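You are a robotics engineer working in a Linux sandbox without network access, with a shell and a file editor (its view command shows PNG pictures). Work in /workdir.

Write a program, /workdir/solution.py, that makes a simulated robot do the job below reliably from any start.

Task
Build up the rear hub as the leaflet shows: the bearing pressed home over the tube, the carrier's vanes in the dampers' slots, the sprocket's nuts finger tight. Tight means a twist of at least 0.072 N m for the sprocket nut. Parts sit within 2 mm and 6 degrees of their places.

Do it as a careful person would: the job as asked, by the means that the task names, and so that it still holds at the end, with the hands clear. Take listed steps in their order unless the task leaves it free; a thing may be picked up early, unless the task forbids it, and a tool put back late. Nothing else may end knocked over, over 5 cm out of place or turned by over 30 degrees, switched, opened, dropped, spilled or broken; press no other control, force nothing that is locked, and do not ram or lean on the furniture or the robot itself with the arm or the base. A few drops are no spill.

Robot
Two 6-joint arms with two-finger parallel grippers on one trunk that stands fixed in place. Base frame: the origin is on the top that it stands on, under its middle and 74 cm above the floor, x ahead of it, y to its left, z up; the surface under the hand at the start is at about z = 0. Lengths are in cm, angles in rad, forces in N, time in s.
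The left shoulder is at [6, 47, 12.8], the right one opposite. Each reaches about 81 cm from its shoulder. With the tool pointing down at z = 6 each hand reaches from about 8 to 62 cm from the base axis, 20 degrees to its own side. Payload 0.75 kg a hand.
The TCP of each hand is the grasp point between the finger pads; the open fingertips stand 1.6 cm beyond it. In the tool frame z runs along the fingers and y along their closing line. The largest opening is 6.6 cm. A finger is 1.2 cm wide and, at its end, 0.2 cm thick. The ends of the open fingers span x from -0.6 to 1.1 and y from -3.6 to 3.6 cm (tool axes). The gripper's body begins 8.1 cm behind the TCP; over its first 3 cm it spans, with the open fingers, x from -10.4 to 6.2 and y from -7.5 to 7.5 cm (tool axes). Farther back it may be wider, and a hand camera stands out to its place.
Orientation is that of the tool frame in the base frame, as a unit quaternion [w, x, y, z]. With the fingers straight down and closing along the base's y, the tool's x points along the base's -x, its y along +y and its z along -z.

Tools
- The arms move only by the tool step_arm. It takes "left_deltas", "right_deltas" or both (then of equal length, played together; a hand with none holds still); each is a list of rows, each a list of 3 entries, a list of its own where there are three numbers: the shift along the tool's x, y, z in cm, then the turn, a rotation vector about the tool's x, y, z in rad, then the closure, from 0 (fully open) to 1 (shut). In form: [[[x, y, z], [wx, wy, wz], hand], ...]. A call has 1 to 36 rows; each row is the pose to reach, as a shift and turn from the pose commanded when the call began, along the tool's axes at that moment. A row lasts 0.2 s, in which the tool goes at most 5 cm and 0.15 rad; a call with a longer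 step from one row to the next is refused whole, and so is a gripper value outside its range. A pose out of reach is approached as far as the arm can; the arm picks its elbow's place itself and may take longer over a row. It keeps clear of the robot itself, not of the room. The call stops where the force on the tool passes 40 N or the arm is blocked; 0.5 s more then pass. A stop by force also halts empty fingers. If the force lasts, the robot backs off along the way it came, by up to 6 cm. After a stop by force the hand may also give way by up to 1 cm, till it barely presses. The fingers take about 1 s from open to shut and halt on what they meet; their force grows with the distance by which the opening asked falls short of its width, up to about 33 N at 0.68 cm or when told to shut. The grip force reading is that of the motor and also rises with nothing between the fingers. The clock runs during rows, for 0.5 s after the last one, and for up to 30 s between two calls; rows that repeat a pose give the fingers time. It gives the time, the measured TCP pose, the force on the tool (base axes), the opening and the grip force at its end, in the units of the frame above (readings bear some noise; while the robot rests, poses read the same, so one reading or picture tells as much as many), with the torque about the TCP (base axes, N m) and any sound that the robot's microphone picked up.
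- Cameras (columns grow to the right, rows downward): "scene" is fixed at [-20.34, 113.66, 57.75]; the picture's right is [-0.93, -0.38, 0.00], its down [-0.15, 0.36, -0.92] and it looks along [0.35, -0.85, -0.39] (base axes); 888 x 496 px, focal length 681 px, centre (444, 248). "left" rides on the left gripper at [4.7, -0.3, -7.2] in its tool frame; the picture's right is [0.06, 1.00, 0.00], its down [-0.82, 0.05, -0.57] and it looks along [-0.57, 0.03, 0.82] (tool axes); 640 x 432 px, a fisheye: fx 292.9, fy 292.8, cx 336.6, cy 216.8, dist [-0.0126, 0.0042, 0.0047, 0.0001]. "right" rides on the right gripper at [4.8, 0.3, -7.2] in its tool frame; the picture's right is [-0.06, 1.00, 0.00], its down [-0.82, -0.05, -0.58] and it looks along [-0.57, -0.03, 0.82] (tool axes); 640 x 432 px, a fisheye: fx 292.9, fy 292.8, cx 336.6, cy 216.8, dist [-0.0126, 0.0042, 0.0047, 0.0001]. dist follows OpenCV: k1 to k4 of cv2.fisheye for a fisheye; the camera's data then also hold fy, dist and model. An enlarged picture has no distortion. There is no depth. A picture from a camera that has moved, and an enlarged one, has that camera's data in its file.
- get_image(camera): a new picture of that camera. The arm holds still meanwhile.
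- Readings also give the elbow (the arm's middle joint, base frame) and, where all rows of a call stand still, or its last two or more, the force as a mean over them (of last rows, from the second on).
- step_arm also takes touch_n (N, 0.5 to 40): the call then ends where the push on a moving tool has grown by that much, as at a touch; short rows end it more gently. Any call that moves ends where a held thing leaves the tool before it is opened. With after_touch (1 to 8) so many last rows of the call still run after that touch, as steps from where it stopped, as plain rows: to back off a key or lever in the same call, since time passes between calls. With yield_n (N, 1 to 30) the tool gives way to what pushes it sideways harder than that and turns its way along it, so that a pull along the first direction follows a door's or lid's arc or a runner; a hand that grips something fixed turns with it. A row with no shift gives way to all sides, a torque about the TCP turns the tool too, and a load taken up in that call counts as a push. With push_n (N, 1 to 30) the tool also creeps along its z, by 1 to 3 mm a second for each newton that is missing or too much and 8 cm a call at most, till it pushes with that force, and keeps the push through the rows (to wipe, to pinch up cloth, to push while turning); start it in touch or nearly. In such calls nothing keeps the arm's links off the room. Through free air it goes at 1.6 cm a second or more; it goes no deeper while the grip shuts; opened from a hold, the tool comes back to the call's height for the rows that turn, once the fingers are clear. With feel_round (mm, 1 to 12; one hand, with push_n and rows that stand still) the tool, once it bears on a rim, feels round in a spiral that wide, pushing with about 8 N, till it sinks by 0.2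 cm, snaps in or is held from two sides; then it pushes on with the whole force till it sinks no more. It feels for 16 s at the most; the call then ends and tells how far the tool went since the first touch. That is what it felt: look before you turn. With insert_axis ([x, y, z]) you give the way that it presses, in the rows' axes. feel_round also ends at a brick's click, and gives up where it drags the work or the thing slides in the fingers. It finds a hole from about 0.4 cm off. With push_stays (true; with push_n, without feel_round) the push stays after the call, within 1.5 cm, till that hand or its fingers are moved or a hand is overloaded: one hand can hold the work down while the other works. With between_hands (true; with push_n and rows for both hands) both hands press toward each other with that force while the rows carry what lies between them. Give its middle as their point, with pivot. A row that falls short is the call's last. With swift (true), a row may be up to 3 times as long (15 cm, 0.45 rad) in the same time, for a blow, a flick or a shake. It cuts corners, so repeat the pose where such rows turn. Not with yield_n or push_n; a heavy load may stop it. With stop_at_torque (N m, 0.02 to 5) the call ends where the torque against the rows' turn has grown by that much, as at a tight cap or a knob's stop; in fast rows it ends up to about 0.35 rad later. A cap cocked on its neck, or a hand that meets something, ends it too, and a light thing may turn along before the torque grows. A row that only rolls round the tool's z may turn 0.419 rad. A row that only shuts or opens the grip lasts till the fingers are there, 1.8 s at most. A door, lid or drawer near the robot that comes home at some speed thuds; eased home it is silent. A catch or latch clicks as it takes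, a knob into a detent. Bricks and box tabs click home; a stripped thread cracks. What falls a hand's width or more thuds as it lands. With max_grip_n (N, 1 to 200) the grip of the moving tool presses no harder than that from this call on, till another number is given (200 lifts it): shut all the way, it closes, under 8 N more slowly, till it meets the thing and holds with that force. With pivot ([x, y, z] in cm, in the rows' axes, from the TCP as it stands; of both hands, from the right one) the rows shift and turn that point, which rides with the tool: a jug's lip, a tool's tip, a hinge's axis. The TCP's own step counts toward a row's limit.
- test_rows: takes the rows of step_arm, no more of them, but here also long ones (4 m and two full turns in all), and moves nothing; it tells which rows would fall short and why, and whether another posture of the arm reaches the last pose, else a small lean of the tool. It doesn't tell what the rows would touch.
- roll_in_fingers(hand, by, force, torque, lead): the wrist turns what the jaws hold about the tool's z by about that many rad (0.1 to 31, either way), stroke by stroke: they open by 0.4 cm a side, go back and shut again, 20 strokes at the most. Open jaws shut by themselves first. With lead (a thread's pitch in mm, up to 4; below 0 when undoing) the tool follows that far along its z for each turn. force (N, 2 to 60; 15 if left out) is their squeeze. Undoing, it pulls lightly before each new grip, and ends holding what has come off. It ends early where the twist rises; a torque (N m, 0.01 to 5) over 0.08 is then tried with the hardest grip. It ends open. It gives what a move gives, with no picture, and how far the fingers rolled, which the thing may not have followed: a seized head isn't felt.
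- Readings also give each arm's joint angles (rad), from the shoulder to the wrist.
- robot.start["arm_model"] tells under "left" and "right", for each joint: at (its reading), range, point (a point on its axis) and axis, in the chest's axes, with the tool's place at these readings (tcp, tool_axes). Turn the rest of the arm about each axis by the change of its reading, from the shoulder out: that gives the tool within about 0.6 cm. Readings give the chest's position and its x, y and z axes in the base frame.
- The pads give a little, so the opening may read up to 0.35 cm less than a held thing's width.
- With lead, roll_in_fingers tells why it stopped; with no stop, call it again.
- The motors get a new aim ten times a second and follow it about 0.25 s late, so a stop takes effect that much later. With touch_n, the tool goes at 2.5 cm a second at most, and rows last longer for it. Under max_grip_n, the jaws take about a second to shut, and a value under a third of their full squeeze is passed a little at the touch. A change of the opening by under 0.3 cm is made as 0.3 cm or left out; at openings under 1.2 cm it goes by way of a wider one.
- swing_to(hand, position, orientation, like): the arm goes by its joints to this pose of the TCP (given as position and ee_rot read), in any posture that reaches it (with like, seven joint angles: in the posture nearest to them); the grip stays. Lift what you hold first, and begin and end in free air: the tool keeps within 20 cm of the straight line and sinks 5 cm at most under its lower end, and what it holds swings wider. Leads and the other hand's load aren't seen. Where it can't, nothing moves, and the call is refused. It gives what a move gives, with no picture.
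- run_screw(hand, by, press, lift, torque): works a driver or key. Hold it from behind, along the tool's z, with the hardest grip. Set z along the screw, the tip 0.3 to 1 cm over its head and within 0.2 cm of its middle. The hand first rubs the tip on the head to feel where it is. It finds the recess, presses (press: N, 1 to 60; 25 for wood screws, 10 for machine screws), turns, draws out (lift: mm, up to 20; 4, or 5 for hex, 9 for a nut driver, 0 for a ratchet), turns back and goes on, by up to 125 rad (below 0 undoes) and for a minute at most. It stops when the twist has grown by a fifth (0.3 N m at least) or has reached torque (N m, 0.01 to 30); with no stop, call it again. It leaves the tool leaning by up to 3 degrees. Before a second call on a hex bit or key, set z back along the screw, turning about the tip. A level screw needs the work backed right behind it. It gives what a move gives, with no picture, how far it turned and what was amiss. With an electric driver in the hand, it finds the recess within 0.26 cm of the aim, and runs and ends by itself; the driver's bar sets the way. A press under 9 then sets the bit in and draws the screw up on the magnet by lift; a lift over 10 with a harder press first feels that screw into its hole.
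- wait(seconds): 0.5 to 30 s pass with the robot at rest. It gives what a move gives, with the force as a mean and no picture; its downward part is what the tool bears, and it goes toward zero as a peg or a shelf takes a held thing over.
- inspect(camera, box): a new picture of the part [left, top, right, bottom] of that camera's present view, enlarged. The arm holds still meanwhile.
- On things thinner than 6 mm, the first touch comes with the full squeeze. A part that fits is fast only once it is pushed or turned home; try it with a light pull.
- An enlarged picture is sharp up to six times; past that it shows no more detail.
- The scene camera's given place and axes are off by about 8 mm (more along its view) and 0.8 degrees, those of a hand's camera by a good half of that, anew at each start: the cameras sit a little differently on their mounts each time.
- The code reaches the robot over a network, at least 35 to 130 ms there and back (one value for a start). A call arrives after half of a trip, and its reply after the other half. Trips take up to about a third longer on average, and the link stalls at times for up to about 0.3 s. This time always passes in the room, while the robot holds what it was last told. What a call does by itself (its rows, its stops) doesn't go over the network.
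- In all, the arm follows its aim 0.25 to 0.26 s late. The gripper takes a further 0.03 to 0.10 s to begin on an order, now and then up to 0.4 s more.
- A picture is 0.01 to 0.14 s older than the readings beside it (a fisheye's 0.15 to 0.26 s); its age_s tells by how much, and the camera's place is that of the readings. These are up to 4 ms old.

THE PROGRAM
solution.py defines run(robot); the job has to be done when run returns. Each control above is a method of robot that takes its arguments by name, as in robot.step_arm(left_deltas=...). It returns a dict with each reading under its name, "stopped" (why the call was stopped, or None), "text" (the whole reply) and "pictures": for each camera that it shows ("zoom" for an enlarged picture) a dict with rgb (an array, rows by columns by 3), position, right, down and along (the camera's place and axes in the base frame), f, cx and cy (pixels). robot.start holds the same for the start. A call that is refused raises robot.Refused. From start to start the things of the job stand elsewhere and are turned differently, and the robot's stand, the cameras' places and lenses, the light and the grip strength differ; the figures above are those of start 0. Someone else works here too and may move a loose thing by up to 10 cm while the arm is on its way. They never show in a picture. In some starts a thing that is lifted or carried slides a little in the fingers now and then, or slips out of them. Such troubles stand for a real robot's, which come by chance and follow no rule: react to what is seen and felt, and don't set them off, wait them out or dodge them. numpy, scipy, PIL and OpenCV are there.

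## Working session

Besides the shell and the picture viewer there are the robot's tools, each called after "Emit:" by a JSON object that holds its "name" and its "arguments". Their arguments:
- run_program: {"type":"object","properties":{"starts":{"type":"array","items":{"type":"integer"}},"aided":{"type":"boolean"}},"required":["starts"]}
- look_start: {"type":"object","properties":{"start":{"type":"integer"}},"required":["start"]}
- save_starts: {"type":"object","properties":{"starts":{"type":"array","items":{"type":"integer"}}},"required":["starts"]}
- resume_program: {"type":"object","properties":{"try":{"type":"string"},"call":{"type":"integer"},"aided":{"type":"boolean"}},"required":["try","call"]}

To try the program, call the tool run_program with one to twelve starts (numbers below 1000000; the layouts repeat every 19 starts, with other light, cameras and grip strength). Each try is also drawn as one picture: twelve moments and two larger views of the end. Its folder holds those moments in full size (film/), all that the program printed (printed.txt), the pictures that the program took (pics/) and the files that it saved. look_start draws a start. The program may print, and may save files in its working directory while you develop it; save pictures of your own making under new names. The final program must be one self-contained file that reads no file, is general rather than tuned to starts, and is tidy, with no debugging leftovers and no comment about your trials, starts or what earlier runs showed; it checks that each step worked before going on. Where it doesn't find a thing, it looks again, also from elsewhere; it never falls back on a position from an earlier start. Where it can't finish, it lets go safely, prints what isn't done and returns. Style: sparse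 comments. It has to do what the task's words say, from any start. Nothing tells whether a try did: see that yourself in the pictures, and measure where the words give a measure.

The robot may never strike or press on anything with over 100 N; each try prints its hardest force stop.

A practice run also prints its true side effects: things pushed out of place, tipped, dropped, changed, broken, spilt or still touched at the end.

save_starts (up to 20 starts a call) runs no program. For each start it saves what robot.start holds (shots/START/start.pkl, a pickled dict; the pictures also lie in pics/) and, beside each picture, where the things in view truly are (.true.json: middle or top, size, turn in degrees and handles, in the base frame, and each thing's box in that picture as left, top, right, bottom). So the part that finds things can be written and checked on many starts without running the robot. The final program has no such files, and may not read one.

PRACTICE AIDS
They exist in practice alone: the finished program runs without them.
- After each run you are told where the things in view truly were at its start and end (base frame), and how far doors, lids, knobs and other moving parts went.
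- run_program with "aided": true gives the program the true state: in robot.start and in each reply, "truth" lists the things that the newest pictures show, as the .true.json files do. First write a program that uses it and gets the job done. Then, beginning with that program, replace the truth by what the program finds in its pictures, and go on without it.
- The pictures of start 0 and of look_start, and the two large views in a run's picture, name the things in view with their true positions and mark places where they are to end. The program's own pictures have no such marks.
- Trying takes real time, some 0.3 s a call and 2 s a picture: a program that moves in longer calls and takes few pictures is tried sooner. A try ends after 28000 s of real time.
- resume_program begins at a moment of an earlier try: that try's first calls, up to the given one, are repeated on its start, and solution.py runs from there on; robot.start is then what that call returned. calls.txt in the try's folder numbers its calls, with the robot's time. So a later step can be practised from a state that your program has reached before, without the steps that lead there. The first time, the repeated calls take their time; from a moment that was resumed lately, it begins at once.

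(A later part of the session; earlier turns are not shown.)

```bash
cd /workdir && cat src/h_bench.py
```

```text
class Bench(Table):
    """Moving about over the table, looking closely, picking up and setting down."""
    SWEEPS = ([(1.5, 22, 0), (0.95, 22, 0), (0.4, 22, 0), (-0.15, 22, 0), (-0.15, 39, 0.1), (0.25, 39, 0.1),
               (0.65, 39, 0.1), (1.05, 39, 0.1), (1.45, 39, 0.1)],
              [(-0.3, 31, 0), (0.1, 31, 0), (0.5, 31, 0), (0.9, 31, 0), (1.3, 31, 0), (1.25, 45, 0.1), (0.85, 45, 0.1),
               (0.45, 46, 0.05), (0.05, 46, 0.05)])

    def __init__(self, robot):
        super().__init__([Arm(robot, side) for side in ('left', 'right')])
        self.failures = 0

    def effort(self, arm, H, opening, ignore=(), rise=3.5):
        """How awkward a pose of the hand is; infinite where it can't be taken."""
        P = put(H, hand_points(opening))
        if (P[:, 2].min() < -0.03 or P[:len(RAIL) + len(HOUSING), 2].min() < 1 or not arm.reaches(H)
                or not arm.reaches(raised(H, rise, slant(H))) or not self.off_fixtures(P)
                or H[2, 3] < 10 and norm(P[:len(RAIL), :2] - arm.links.shoulder[:2], axis=1).min() < 10.8):
            return np.inf
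        P = np.vstack([P, P + slant(H), P + 2 * slant(H)])
        gaps = np.array([1.2] + [min(t.gap(P).min(), 1.2) for t in self.near(P, 1.2, ignore)])
        if gaps.min() < 0.12:
            return np.inf
        q = arm.links.joints(H)
        return 3.5 * ((1.2 - gaps) ** 2).sum() + 0.05 * q[5] ** 2 + 4 * max(0.8 - q[2], 0) + 2 * abs(q[3])

    def easiest(self, arm, poses, grip, ignore=(), rise=3.5, lean=1.0):
        """The least effort of holding a part at one of these poses, and that pose."""
        efforts = [(self.effort(arm, pose @ grip.pose, grip.opening, ignore, rise), pose) for pose in poses
                   if pose[2, :3] @ grip.pose[:3, 2] > np.cos(lean)]
        return min(efforts, key=lambda entry: entry[0], default=(np.inf, None))

    def plan(self, things, onward=lambda thing, arm, grip: 0, push=0 * UP):
        """The easiest (thing, arm, grip, thing's pose) to pick, given what `onward` says the rest costs.

        For a push, one finger has to be behind the thing."""
        ways = [(thing, arm, grip) for thing in things for arm in self.arms if arm.span(thing.pose) < 80
                for grip in (all_round_grips if thing.askew else upright_grips)(thing.shape)]
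        least, best = np.inf, None
        for thing, arm, grip in sorted(ways, key=lambda way: way[2].cost):
            if grip.cost < least:
                poses = [P for P in turned(thing.pose, thing.shape.fold or 16)
                         if abs((P @ grip.pose)[:3, 1] @ push) >= 0.87 * norm(push)
                         and (not thing.askew or self.can_close(P @ grip.pose, grip, thing))]
                rise = self.clearance(thing, thing.pose @ grip.pose)
                cost, pose = self.easiest(arm, poses, grip, self.beneath(thing), rise)
                cost += grip.cost + (onward(thing, arm, grip) if cost + grip.cost < least else 0)
                if cost < least:
                    least, best = cost, (thing, arm, grip, pose)
        return best

    def can_close(self, H, grip, thing):
        """Whether the fingers get to the thing from above without meeting another."""
        return H[2, 2] > 0.5 and self.gap(put(H, hand_points(grip.width + 0.3)), [thing]).min() > 0.08

    def beneath(self, thing):
        """An upright thing itself and what it rests on."""
        stand = [t for t in self.things if t.shape is STAND and thing.rest == STAND.height]
        return [] if thing.askew else [thing] + stand

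    @staticmethod
    def clearance(thing, H):
        """How far over its grip the hand stops to look."""
        return min(thing.top - H[2, 3], 3.0) + 2.8 + 0.5 * thing.shape.radius

    def headroom(self, arm, H):
        """The height at which hand and load pass safely over this spot; an empty hand allows for a shifted hub."""
        P, margin = put(H, hand_points(arm.width)), 1.7
        if arm.load:
            P = np.vstack([P, put(H @ arm.held, arm.load.shape.edges[::3, :3])])
            margin += 0.15 * arm.load.shape.radius
        lifts = [(self.crown.top if not self.crown.known else 0.6 if arm.load else 5.5) - P[:, 2].min()]
        for t in self.standing():
            girth = (t.shape.extent if t.askew else t.shape.radius) + (12.5 if t.fitted and not arm.load else 2.5)
            lifts.append((t.top - P[:, 2] - 1.3 * np.maximum(norm(P[:, :2] - t.xy, axis=1) - girth, 0)).max())
        return H[2, 3] + max(lifts) + margin

    def route(self, arm, *stops):
        """Poses along these stops; a load is kept as low as it may be."""
        poses = [stops[0]]
        for stop in stops[1:]:
            poses += arm.path(poses[-1], stop, 3.0 if arm.load else 4.0)
        ends = (stops[0], stops[-1])
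        least = [max(end[2, 3] - 1.3 * apart(H, end) for end in ends) if arm.load else H[2, 3] for H in poses]
        return [at_height(H, max(z, self.headroom(arm, H))) for H, z in zip(poses, least)]

    def drive(self, arm, goal):
        start, P = arm.hand, hand_points(arm.width)
        poses = self.route(arm, start, goal)
        for reach in (46, 38, 30):
            if all(self.off_fixtures(put(H, P), 1.0) and arm.reaches(H) for H in poses[2:-2]):
                break
            a, b = arm.links.course(start), arm.links.course(goal)
            a[1], b[1] = np.clip([a[1], b[1]], 22, reach)
            poses = self.route(arm, start, arm.links.on_course(a), arm.links.on_course(b), goal)
        rise = arm.path(start, poses[0], 2.0) if poses[0][2, 3] > start[2, 3] + 0.2 else []
        fall = arm.path(poses[-1], goal, 2.0) if poses[-1][2, 3] > goal[2, 3] + 0.2 else []
        arm.parked = False
        arm.follow(rise + poses[1:] + fall)

    def park(self, arm):
        if not arm.parked:
            self.drive(arm, arm.aloft(0, 22))
            arm.parked = True

    def travel(self, arm, goal):
        self.park(next(other for other in self.arms if other is not arm))
        self.drive(arm, goal)

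    def sweep(self, arm, stations):
        views = []
        for H in (arm.aloft(*station) for station in stations):
            if self.off_fixtures(put(H, hand_points(arm.OPEN)), 3):
                self.travel(arm, H)
                views.append(arm.look())
        return views

    def vantage(self, arm, point, distance, twist=0.0, leans=(0, 0.15, 0.3, 0.45, 0.6)):
        """A pose from which the camera has a point in clear view over the fingertips, or None."""
        bearing = arm.bearing(frame(point))
        for lean, away in ((lean, distance + more) for lean in leans for more in (0, 2, 4)):
            H = leaning(lean, bearing) @ upright(yaw=bearing + twist)
            camera = H @ arm.mount
            H = frame(point - away * put(camera, (0, -0.3, 0.954)) + (away - 1) * camera[:3, 3]) @ H
            H = frame((*polar(max(21 - arm.span(H), 0), arm.bearing(H)), 0)) @ H
            if self.effort(arm, H, arm.OPEN, rise=0) < np.inf and H[2, 3] > self.headroom(arm, H):
                return H
        return None

    def watcher(self, point):
        arm = min(self.arms, key=lambda a: abs(a.span(frame(point)) - 34) + 15 * bool(a.load) + 6 * a.parked)
        if not arm.load:
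            arm.set_opening(arm.OPEN)
        return arm

    def circle(self, point, distance, points=None):
        """Pictures of a place from three sides."""
        arm, views = self.watcher(point), []
        poses = [self.vantage(arm, point, distance, twist) for twist in (0, 2.1, -2.1, 1, -1)]
        poses = [H for H in poses if H is not None]
        for H in sorted(poses[:3], key=lambda H: arm.links.joints(H)[5] * np.copysign(1, -arm.q[5])):
            self.travel(arm, H)
            views.append(arm.look(points, box=(166, 0, 506, 340)))
        return views

    def locate(self, thing, centre):
        """Looks for a part that may lie any way near a place: broadly first, then closely."""
        shape, (base, places) = thing.shape, self.seats(thing.shape)
        views = self.circle(centre, 27)
        if views and self.crown.known and norm(self.crown.xy - centre[:2]) < 14:
            match = self.match(views[0], self.crown, 3)
            if match.score > 0.5:
                self.place(self.crown, levelled(views[0].pose @ match.pose))
        seats = [base.pose @ P for P in places[::4 if len(places) > 4 else 1] if base.fitted]
        broad, pose = self.identify(shape, views, centre, 12, seats)
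        if broad > 0.12:
            centre, spread = put(pose, shape.middle), 0.4 + 0.2 * shape.extent
            views = self.circle(centre, 18 + shape.extent, centre + max(shape.extent + 1, 3.5) * DIRECTIONS[::8])
            close, pose = self.identify(shape, views, centre, spread, [pose, overturned(shape, pose)])
            if close > max(0.1, min(0.2, 0.34 - broad)):
                self.note_find(thing, pose)
        return thing.known

    def glance_round(self, things, last):
        """Looks for things that stand upright round the place of one that has been moved."""
        for shift in ((0, 0, 0), (0, 9, 0), (0, -9, 0), (9, 0, 0), (-9, 0, 0)):
            arm = self.watcher(last.middle)
            H = self.vantage(arm, put(upright(*last.xy, last.rest, arm.bearing(last.pose)), shift), 31)
            if H is not None:
                self.travel(arm, H)
                self.take_stock([arm.look(box=(156, 0, 516, 360))])
                if any(t.known for t in things):
                    return True
        return False

    def suspects(self, views, near):
        """Places within reach where the pictures show something that isn't accounted for."""
        clues = Counter(clue for view in views for clue in view.clues(1.0, 5, 15))
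        places = []
        for xy in sorted(clues, key=lambda xy: norm(near - xy) / clues[xy]):
            T = upright(*xy)
            if (xy[0] > -3 and abs(xy[1]) < 58 and norm(xy) > 6 and min(arm.span(T) for arm in self.arms) < 66
                    and all(apart(T, other) > 9 for other in places)):
                places.append(T)
        return [T[:3, 3] + 2 * UP for T in places[:6]]

    def look_for(self, things):
        """Looks round their last places, and then all over the table, till one of these things is found."""
        thing = max(things, key=lambda t: t.pose is not None)
        near = self.hub.xy if thing.pose is None else thing.xy
        if thing.pose is not None and not thing.dropped and self.glance_round(things, thing):
            return
        if thing.pose is not None and not thing.fitted and self.locate(thing, np.r_[near, 4]):
            return
        for stations in self.SWEEPS:
            views = [view for arm in self.arms for view in self.sweep(arm, stations)]
            self.take_stock(views)
            if any(t.known for t in things) or not thing.fitted and any(
                    self.locate(thing, place) for place in self.suspects(views, near) + [np.r_[self.hub.xy, 6]]):
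                return
        raise Missing(f'no {thing.shape.name} is to be seen')

    def covers(self, view, thing):
        """The shapes that may hide a part of this thing, as the camera has them."""
        near = [t for t in self.standing([thing]) if apart(t.pose, thing.pose) < 16 and t.top > thing.rest]
        return [(t.shape, inv(view.pose) @ t.pose) for t in near] + ([view.load] if view.load else [])

    def match(self, view, thing, spread, sigma=None):
        shape, others = thing.shape, self.covers(view, thing)
        if thing.askew:
            sigma = motions(frame(shape.middle, thing.pose[:3, :3].T)) @ np.diag([0.03] * 3 + [0.4, 0.4, 0.1])
            return view.fit(shape, inv(view.pose) @ thing.pose, sigma, others, (14, 10, 7, 5, 3, 2, 1.5))
        C = inv(view.pose) @ at_height(thing.pose, thing.rest)
        turns = np.arange(-2, 3) * 0.3 / shape.radius if shape.fold else (0.0,)
        sigma = sigma or (0.006, 0.006, 0.2 if shape.fold else 0.01, 1, 1, 0.08)
        starts = [C] + (view.seek(shape, C, spread, turns, others) if spread else [])
        return max((view.fit(shape, D, sigma, others) for D in starts), key=lambda m: m.score)

    def sight(self, arm, thing, spread=1.5, sigma=None):
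        """Looks where exactly a resting thing is; returns the picture, placed by that thing."""
        view = arm.look(thing.bounds(spread + 0.3))
        match = self.match(view, thing, spread, sigma)
        if match.score < (0.35 if thing.askew else 0.5) - 0.03 * min(self.failures, 4):
            self.miss(thing)
            raise Hitch(f'the {thing.shape.name} is not where it was')
        self.place(thing, view.pose @ match.pose if thing.askew else levelled(view.pose @ match.pose))
        view.pose = thing.pose @ inv(match.pose)
        return view

    def sight_load(self, arm):
        """Looks how the part sits in the fingers; returns how far it has slid."""
        shape, C = arm.load.shape, inv(arm.mount) @ arm.held
        if shape is DAMPER:
            shape = shape.squeezed(arm.held[1, :3], 0.04)
        view = arm.look(put(arm.hand @ arm.held, drum(shape.radius + 0.8, shape.height)))
        to_part = motions(inv(arm.held))
        firm, slid = (to_part @ np.diag(sigma) for sigma in ((0.006, 0.01, 0.008, 0.06, 0.03, 0.06),
                                                             (0.01, 0.12, 0.012, 0.4, 0.04, 0.4)))
        match = view.fit(shape, C, firm, reaches=(5, 3, 2, 1.5))
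        starts = [inv(arm.mount) @ nudge((0, pitch, 0, x, 0, z)) @ arm.held
                  for pitch in np.arange(-3, 4) * 0.17 for x in (-0.7, -0.3, 0, 0.3, 0.7) for z in (0, -0.4)]
        other = max((view.fit(shape, D, slid, reaches=(12, 8, 5, 3, 2, 1.5)) for D in starts), key=lambda m: m.score)
        if other.score > match.score + 0.07:
            match = other
        if match.score < 0.35:
            raise Unclear(f'the {shape.name} sits badly in the fingers')
        before, arm.held = arm.held, arm.mount @ match.pose
        return norm(put(before, drum(shape.radius, 0)) - put(arm.held, drum(shape.radius, 0)), axis=1).max()

    def grasp(self, thing, arm, grip, pose):
        """Looks at a thing from just above, and closes the fingers on it; returns where it stood."""
        turn, goal = inv(thing.pose) @ pose, pose @ grip.pose
        arm.set_opening(grip.opening)
        self.travel(arm, raised(goal, self.clearance(thing, goal), slant(goal)))
        self.sight(arm, self.crown if thing.fitted else thing)
        pose = thing.pose @ turn
        goal, along = pose @ grip.pose, slant(goal)
        if not thing.askew and self.effort(arm, raised(goal, 0.15), grip.opening, self.beneath(thing), 0) == np.inf:
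            raise Hitch(f'the {thing.shape.name} needs another grip')
        over, roomy = min(thing.top - goal[2, 3], 2.0), grip.opening - grip.width > 1.45
        arm.line_up(raised(goal, min(over, 0.4) if roomy else over + 0.2, along), along=along)
        arm.lower(goal[2, 3], 0.6, along)
        if arm.height < goal[2, 3] - 0.18:
            arm.rise(goal[2, 3] - arm.height, along=along)
        if arm.height > goal[2, 3] + 0.35 or not arm.pinch(grip, sure=not thing.askew):
            grip.cost += 0.7
            if thing.askew:
                thing.lose(thing.pose)
            raise Hitch(f'the fingers have not got the {thing.shape.name}')
        arm.grip, arm.held = Grip(grip.pose, arm.width, grip.opening), inv(grip.pose)
        arm.held[[0, 2], 3] = (inv(arm.hand) @ pose)[[0, 2], 3]
        return thing.pose

    def pick(self, thing, arm, grip, pose):
        self.grasp(thing, arm, grip, pose)
        arm.load = thing
        arm.rise(2.5, pace=1)

    def let_go(self, arm):
        thing, arm.load = arm.load, None
        thing.pose, thing.askew = right_way_up(thing.shape, arm.hand @ arm.held), True
        top = thing.top
        if tilt(thing.pose) < 0.2:
            thing.pose, thing.rest, thing.askew = levelled(thing.pose, 0.0), 0.0, False
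        else:
            thing.lose(thing.pose)
        arm.jaws(arm.width + np.clip(arm.grip.opening - arm.grip.width, 0.8, 1.6) / 2)
        arm.rise(max(top - arm.height, 0) + 3.5, along=slant(arm.hand))

    def free_spots(self, arm, thing, lane):
        """Bare places in easy reach, away from the hub's lane, nearest first."""
        grid = np.array([(x, y) for x in range(12, 50, 2) for y in range(-42, 43, 2)], float)
        r, spans = thing.shape.radius, norm(grid - arm.links.shoulder[:2], axis=1)
        room = off_segment(grid, *(lane or [self.hub.xy] * 2)) - HUB.radius - r - 4
        for other in self.standing([thing]):
            room = np.minimum(room, norm(grid - other.xy, axis=1) - r - other.shape.radius)
        cost = norm(grid - thing.xy, axis=1) + 10 * np.maximum(4.5 - room, 0) + 6 * np.maximum(abs(spans - 35) - 11, 0)
        spots = [grid[i] for i in np.argsort(cost) if room[i] > 1]
        return [upright(*xy) for xy in spots if self.off_fixtures(drum(r + 4, 1, xy))]

    def best_rest(self, arm, shape, grip, spots):
        """The cost and the hand's pose for putting a held part on one of the spots, as nearly upright as can be."""
        up = grip.pose[2, :3] * (np.copysign(1, grip.pose[2, 2]) if shape.reversible else 1)
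        angle = np.arccos(np.clip(up[2], -1, 1))
        for lean in [a for a in (angle, 1.3, 1.1, 0.95, 0.85, 0.75, 0.65, 0.5, 0.3, 0) if a <= min(angle, 1.3)]:
            pose = frame(R=tipping(up, lean).T) @ inv(grip.pose)
            foot = put(pose, shape.edges[:, :3])[:, 2].min()
            tips = put(pose @ grip.pose, hand_points(grip.opening))[:, 2].min()
            drop = np.clip(foot - tips, 0, 0.35 * (1 + self.failures // 3))
            pose = frame((*-put(pose, shape.middle)[:2], drop - foot)) @ pose
            for spot in spots:
                cost, best = self.easiest(arm, [T @ pose for T in turned(spot, 16)], grip, lean=1.4)
                if cost < 2 + self.failures // 3:
                    return cost + 8 * max(angle - lean - 0.15, 0) + 8 * drop, best @ grip.pose
        return np.inf, None

    def set_down(self, arm, lane=None):
        """Puts what the hand holds on a bare place of the table."""
        thing = arm.load
        thing.pose = arm.hand @ arm.held
        spots = self.free_spots(arm, thing, lane)[::4][:10 + 10 * self.failures]
        for close in (False, True):
            goal = self.best_rest(arm, thing.shape, arm.hold, spots)[1]
            if goal is None:
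                raise Hitch(f'there is no room for the {thing.shape.name}')
            self.travel(arm, raised(goal, 2.5))
            if not close:
                with suppress(Unclear):
                    self.sight_load(arm)
        arm.move(raised(goal, 1.0), pace=0.7)
        arm.lower(goal[2, 3] - 0.3, 0.3)
        self.let_go(arm)

    def shift(self, things, lane=None):
        """Stands one of these things on a free place, or else a neighbour that keeps the fingers off it."""
        spots = cache(lambda thing, arm: self.free_spots(arm, thing, lane)[:40:12])
        near = self.near(things[0].points, 4, things)
        for group in (things, [t for t in near if t in self.loose() and t.shape is not SPROCKET]):
            way = self.plan(group, lambda t, arm, grip: self.best_rest(arm, t.shape, grip, spots(t, arm))[0])
            if way:
                self.pick(*way)
                self.set_down(way[1], lane)
                return
        raise Hitch(f'the {things[0].shape.name} is out of reach')
```

```bash
cd /workdir; cat tmp/pl.py; cat sm.sh; cat lg.py; ls
```

```text
import pickle,glob,re,numpy as np
E=[]
for d in sorted(glob.glob('runs/04[127]_start*')+glob.glob('runs/03[5-7]_start*')):
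    try: L=pickle.load(open(d+'/log.pkl','rb'))
    except Exception: continue
    lines=open(d+'/trace.txt').read().split('\n')
    for i,l in enumerate(lines):
        if 'PLAY' not in l: continue
        n=int(l.split()[0]); v=[float(x) for x in re.findall(r'-?\d+\.\d+',l)]
        t=L[n][2].get('truth')
        if not t: continue
        t=t['things'] if isinstance(t,dict) else t
        nuts=[x['centre'][:2] for x in t if 'nut' in x['name']]; hub=[x for x in t if 'hub' in x['name']]
        car=[x['centre'][:2] for x in t if 'carrier' in x['name'] or 'rear sprocket' in x['name']]
        if len(nuts)!=4 or not hub: continue
        c=np.mean(nuts+car[:1],0); h=np.array(hub[0]['centre'][:2])
        m=re.findall(r'-?\d+\.\d+',lines[i-1]); sc=[float(re.findall(r'-?\d+\.\d+',lines[i-k])[0]) for k in (3,2,1)]
        # hub frame heading: truth yaw modulo 90 is unknown, so try via logged yaw error
        yaw=np.radians(hub[0]['yaw']); tv=h-c
        est=np.array(v[3:5]); best=None
        E.append((d,n,est,tv,yaw,sc,[np.array([float(x) for x in re.findall(r'-?\d+\.\d+',lines[i-k])][4:6]) for k in (2,1)],lines[i-1].split()[2]))
import collections
by=collections.defaultdict(list)
for e in E: by[e[0]].append(e)
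R=lambda a:np.array([[np.cos(a),-np.sin(a)],[np.sin(a),np.cos(a)]])
errs=[];alt=[]
for d,es in by.items():
    k=min(range(4),key=lambda k:sum(np.sum((R(e[4]+k*np.pi/2)@e[2]-e[3])**2) for e in es))
    for e in es:
        M=R(e[4]+k*np.pi/2); err=M@e[2]-e[3]; errs.append(err); alt.append(M@e[6][1]-e[3])
        if np.hypot(*err)>0.085: print(d,e[1],e[7],'est',np.hypot(*e[2]).round(2),'true',np.hypot(*e[3]).round(2),'err',err.round(2),'spr-only',alt[-1].round(2),e[5])
    e=es[-1]
errs=np.array(errs);print(len(errs),errs.mean(0),errs.std(0),np.array(alt).std(0))
print([(d,np.hypot(*es[-1][3]).round(2),es[-1][2]) for d,es in by.items() if np.hypot(*es[-1][3])>0.135])
#!/bin/bash
# sm.sh RUNNO: hitches per start
for d in runs/$1_start*; do echo "== ${d#runs/} $(grep -c . $d/calls.txt) calls; $(grep -i 'not done' $d/printed.txt | cut -c1-200)"; grep -E "HITCH|FIND|PLAY" $d/trace.txt | sed 's/!! HITCH//; s/; the commanded.*//; s/(the readings.*//; s/  */ /g' | cut -c1-110 | head -${2:-25}; done
import pickle,sys,numpy as np
L=pickle.load(open(sys.argv[1]+'/log.pkl','rb'));a,b=int(sys.argv[2]),int(sys.argv[3]);s=sys.argv[4] if len(sys.argv)>4 else None
for i in range(a,min(b+1,len(L))):
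    n,k,r=L[i]
    side=s or ('left' if 'left_deltas' in k else 'right' if 'right_deltas' in k else k.get('camera','left'))
    rows=k.get(side+'_deltas')
    d='' if not rows else 'n%d last %s %s c%.2f'%(len(rows),np.round(rows[-1][0],2),np.round(rows[-1][1],2),rows[-1][2])
    o={x:y for x,y in k.items() if 'deltas' not in x}
    print(i,n,side[0],d,o,'t',r.get('clock'),'p',r.get(side+'_position'),'F',r.get(side+'_contact_force'),'M',r.get(side+'_moment'),'w',r.get(side+'_width'),'q6',(r.get(side+'_joint angles') or [0])[-1],r.get('heard') or '',(r.get('stopped') or '')[:60])
__pycache__
c1.py
c2.py
c3.py
c4.py
c5.py
cs.py
cs2.py
d1.py
d2.py
d3.py
d4.py
d5.py
d6.py
dd.py
dev.py
devrobot.py
drops.py
ev.py
f1.py
f2.py
f3.py
f4.py
f5.py
f6.py
f7.py
gt.py
gt240.pkl
gt241.pkl
gt242.pkl
gt243.pkl
gt244.pkl
gt245.pkl
gt246.pkl
gt248.pkl
gt250.pkl
gt257.pkl
gv.py
hp.py
lay.py
lg.py
loc.py
lv.py
m1.py
m2.py
m3.py
meas.py
mem.py
mk.sh
mont.py
pic.py
pics
pl.py
rp.py
runs
s1.py
s2.py
s3.py
s4.py
s5.py
s6.py
s7.py
shots
sl.py
sl1.pkl
sl2.pkl
sl3.py
sl4.py
sl5.py
sl6.py
sl7.py
sm.sh
solution.py
src
src_old
src_v2
src_v3
src_v4
src_v5
src_v6
src_v7
src_v8
st.py
start0
sub.py
sv.py
t1.py
t2.py
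t3.py
t4.py
t5.py
tmp
vt.py
x1.py
x10.py
x11.py
x12.py
x13.py
x14.py
x2.py
x2a.py
x3.py
x4.py
x4a.py
x5.py
x6.py
x7.py
x8.py
x9.py
xdev.py
xdrop.py
xlib.py
xres.py
```

```bash
cd /workdir && grep -n -B3 -A16 "^FITS" src/*.py | cut -c1-150; grep -n -A8 "class Fit\|Fit = " src/*.py | cut -c1-150; ls -d runs/047*; ./sm.sh 047 | head -120
```

```text
src/f_table.py-11-        self.entry, self.inside, self.sure, self.lowest = heights
src/f_table.py-12-
src/f_table.py-13-
src/f_table.py:14:FITS = {
src/f_table.py-15-    TUBE: Fit(HUB, turned(upright(z=1.05), 16), 5.1, 3.2, 3.2, 2.3),
src/f_table.py-16-    BEARING: Fit(HUB, turned(upright(z=SEAT), 16), 1.4, 1.03, 0.65, 0.45),
src/f_table.py-17-    DAMPER: Fit(HUB, [T @ upright(DAMPER_AXIS, 0, POCKET) for T in turned(frame(), 4)], 2.65, 1.25, 1.25, 0.8),
src/f_table.py-18-    CARRIER: Fit(HUB, turned(upright(z=CARRIER_SEAT), 4), 1.9, 1.45, 1.45, 0.1),
src/f_table.py-19-    SPROCKET: Fit(CARRIER, turned(upright(z=PLATE), 4), 2.4, 1.3, 1.3, 0.8),
src/f_table.py-20-    NUT: Fit(CARRIER, [T for xy in STUDS for T in turned(upright(*xy, PLATE + SPROCKET.height + NUT_TRAVEL), 12)],
src/f_table.py-21-             0.95, 0.35, 0.35, -0.1),
src/f_table.py-22-}
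src/f_table.py-23-
src/f_table.py-24-
src/f_table.py-25-def overturned(shape, pose):
src/f_table.py-26-    return pose @ frame((0, 0, shape.height), rot((PI, 0, 0)))
src/f_table.py-27-
src/f_table.py-28-
src/f_table.py-29-def right_way_up(shape, pose):
src/f_table.py-30-    return overturned(shape, pose) if shape.reversible and pose[2, 2] < 0 else pose
src/f_table.py:5:class Fit:
src/f_table.py-6-    """Where a part goes, in the frame of the part it goes on. Heights over its seat: where it is lined up, the highest
src/f_table.py-7-    at which it may have gone in, the highest at which it surely has, and the lowest to which it is taken."""
src/f_table.py-8-
src/f_table.py-9-    def __init__(self, base, places, *heights):
src/f_table.py-10-        self.base, self.places = base, places
src/f_table.py-11-        self.entry, self.inside, self.sure, self.lowest = heights
src/f_table.py-12-
src/f_table.py-13-
runs/047_start400
runs/047_start404
runs/047_start405
runs/047_start409
runs/047_start412
runs/047_start413
runs/047_start414
runs/047_start415
runs/047_start416
runs/047_start417
runs/047_start418
runs/047_start419
== 047_start400 721 calls; 
 156 the tube does not go in
 202 the bearing is not in its seat
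 214 FIND bearing fitted (20.09 0.75 5.88 | -11.3 tilt 0.0)
 541 the nut is not where it was
 699 PLAY [-0.00 -0.00 1.08 deg | -0.12 -0.05 0.00]
 720 PLAY [-0.00 -0.00 -0.03 deg | -0.00 0.05 0.00]
== 047_start404 802 calls; 
 168 stopped in row 6 (left hand): the held thing left the tool
 172 the hub is not where it was
 750 PLAY [0.00 -0.00 1.66 deg | 0.03 0.06 0.00]
 777 PLAY [0.00 -0.00 -0.63 deg | 0.05 -0.15 0.00]
 801 PLAY [0.00 -0.00 -0.35 deg | 0.00 0.02 0.00]
== 047_start405 825 calls; 
 142 the fingers have not got the hub
 146 the hub is not where it was
 741 PLAY [0.00 -0.00 0.90 deg | 0.02 -0.11 0.00]
 761 PLAY [0.00 0.00 -0.08 deg | -0.02 -0.17 0.00]
 781 PLAY [0.00 -0.00 0.25 deg | -0.03 -0.13 0.00]
 802 PLAY [0.00 0.00 -1.21 deg | -0.03 0.12 0.00]
 824 PLAY [0.00 0.00 0.48 deg | 0.02 -0.10 0.00]
== 047_start409 671 calls; 
 205 the damper needs another grip
 650 PLAY [-0.00 -0.00 0.34 deg | -0.16 0.05 0.00]
 670 PLAY [0.00 -0.00 -0.04 deg | -0.02 0.07 0.00]
== 047_start412 730 calls; 
 95 the tube does not go in
 239 the damper slipped out of the fingers
 253 FIND damper (35.90 -30.81 0.00 | -179.9 tilt 0.0)
 418 the nut slipped out of the fingers
 432 FIND nut askew (28.12 26.52 0.84 | 56.5 tilt 89.8)
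 469 FIND nut (27.97 19.94 0.00 | 9.5 tilt 0.0)
 479 the nut slipped out of the fingers
 493 FIND nut (23.62 18.28 0.00 | 47.0 tilt 0.0)
 706 PLAY [0.00 -0.00 0.03 deg | 0.13 0.15 0.00]
 729 PLAY [-0.00 -0.00 0.14 deg | 0.06 -0.07 0.00]
== 047_start413 649 calls; 
 628 PLAY [-0.00 0.00 0.25 deg | -0.07 -0.13 -0.00]
 648 PLAY [0.00 0.00 0.06 deg | -0.05 0.09 0.00]
== 047_start414 712 calls; 
 166 the bearing is not in its seat
 178 FIND bearing fitted (25.32 -2.38 5.93 | -0.3 tilt 0.0)
 443 the nut slipped out of the fingers
 457 FIND nut (24.19 23.18 0.00 | 24.9 tilt 0.0)
 690 PLAY [-0.00 -0.00 1.41 deg | -0.13 -0.05 0.00]
 711 PLAY [-0.00 -0.00 -0.17 deg | 0.04 0.00 -0.00]
== 047_start415 649 calls; 
 631 PLAY [0.00 -0.00 1.00 deg | 0.05 -0.11 0.00]
 648 PLAY [0.00 -0.00 -0.11 deg | 0.01 0.02 0.00]
== 047_start416 731 calls; 
 225 the damper slipped out of the fingers
 239 FIND damper askew (28.99 -26.56 1.85 | 149.5 tilt 91.1)
 275 FIND damper (25.78 -24.62 0.00 | 85.5 tilt 0.0)
 711 PLAY [0.00 -0.00 0.79 deg | 0.02 0.16 0.00]
 730 PLAY [0.00 -0.00 -0.16 deg | -0.05 -0.11 0.00]
== 047_start417 716 calls; 
 677 stopped in row 3 (right hand): the held thing left the tool
 697 PLAY [0.00 -0.00 0.49 deg | -0.14 -0.04 0.00]
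 715 PLAY [-0.00 -0.00 0.04 deg | 0.02 -0.05 0.00]
== 047_start418 753 calls; 
 191 the bearing is not in its seat
 203 FIND bearing askew (20.52 0.11 6.41 | -177.7 tilt 12.6)
 265 the damper is not where it was
 732 PLAY [-0.00 -0.00 0.82 deg | -0.14 0.03 0.00]
 752 PLAY [-0.00 0.00 -0.18 deg | 0.03 0.04 0.00]
== 047_start419 681 calls; 
 663 PLAY [-0.00 -0.00 1.73 deg | -0.04 0.04 -0.00]
 680 PLAY [-0.00 0.00 -0.08 deg | 0.02 -0.07 0.00]
```

```bash
cd /workdir && python3 tmp/pl.py
```

```text
runs/047_start409 650 l est 0.17 true 0.19 err [-0.01 -0.09] spr-only [-0.02 -0.08] [0.75, 0.61, 0.56]
runs/047_start416 711 r est 0.16 true 0.07 err [0.03 0.08] spr-only [ 0.01 -0.01] [0.78, 0.47, 0.54]
122 [ 0.00979553 -0.00388999] [0.02839626 0.03318874] [0.03531366 0.05491637]
[('runs/035_start238', np.float64(0.15), array([-0.01,  0.08])), ('runs/036_start255', np.float64(0.14), array([-0.03,  0.09])), ('runs/047_start405', np.float64(0.15), array([ 0.02, -0.1 ])), ('runs/047_start416', np.float64(0.2), array([-0.05, -0.11]))]
```

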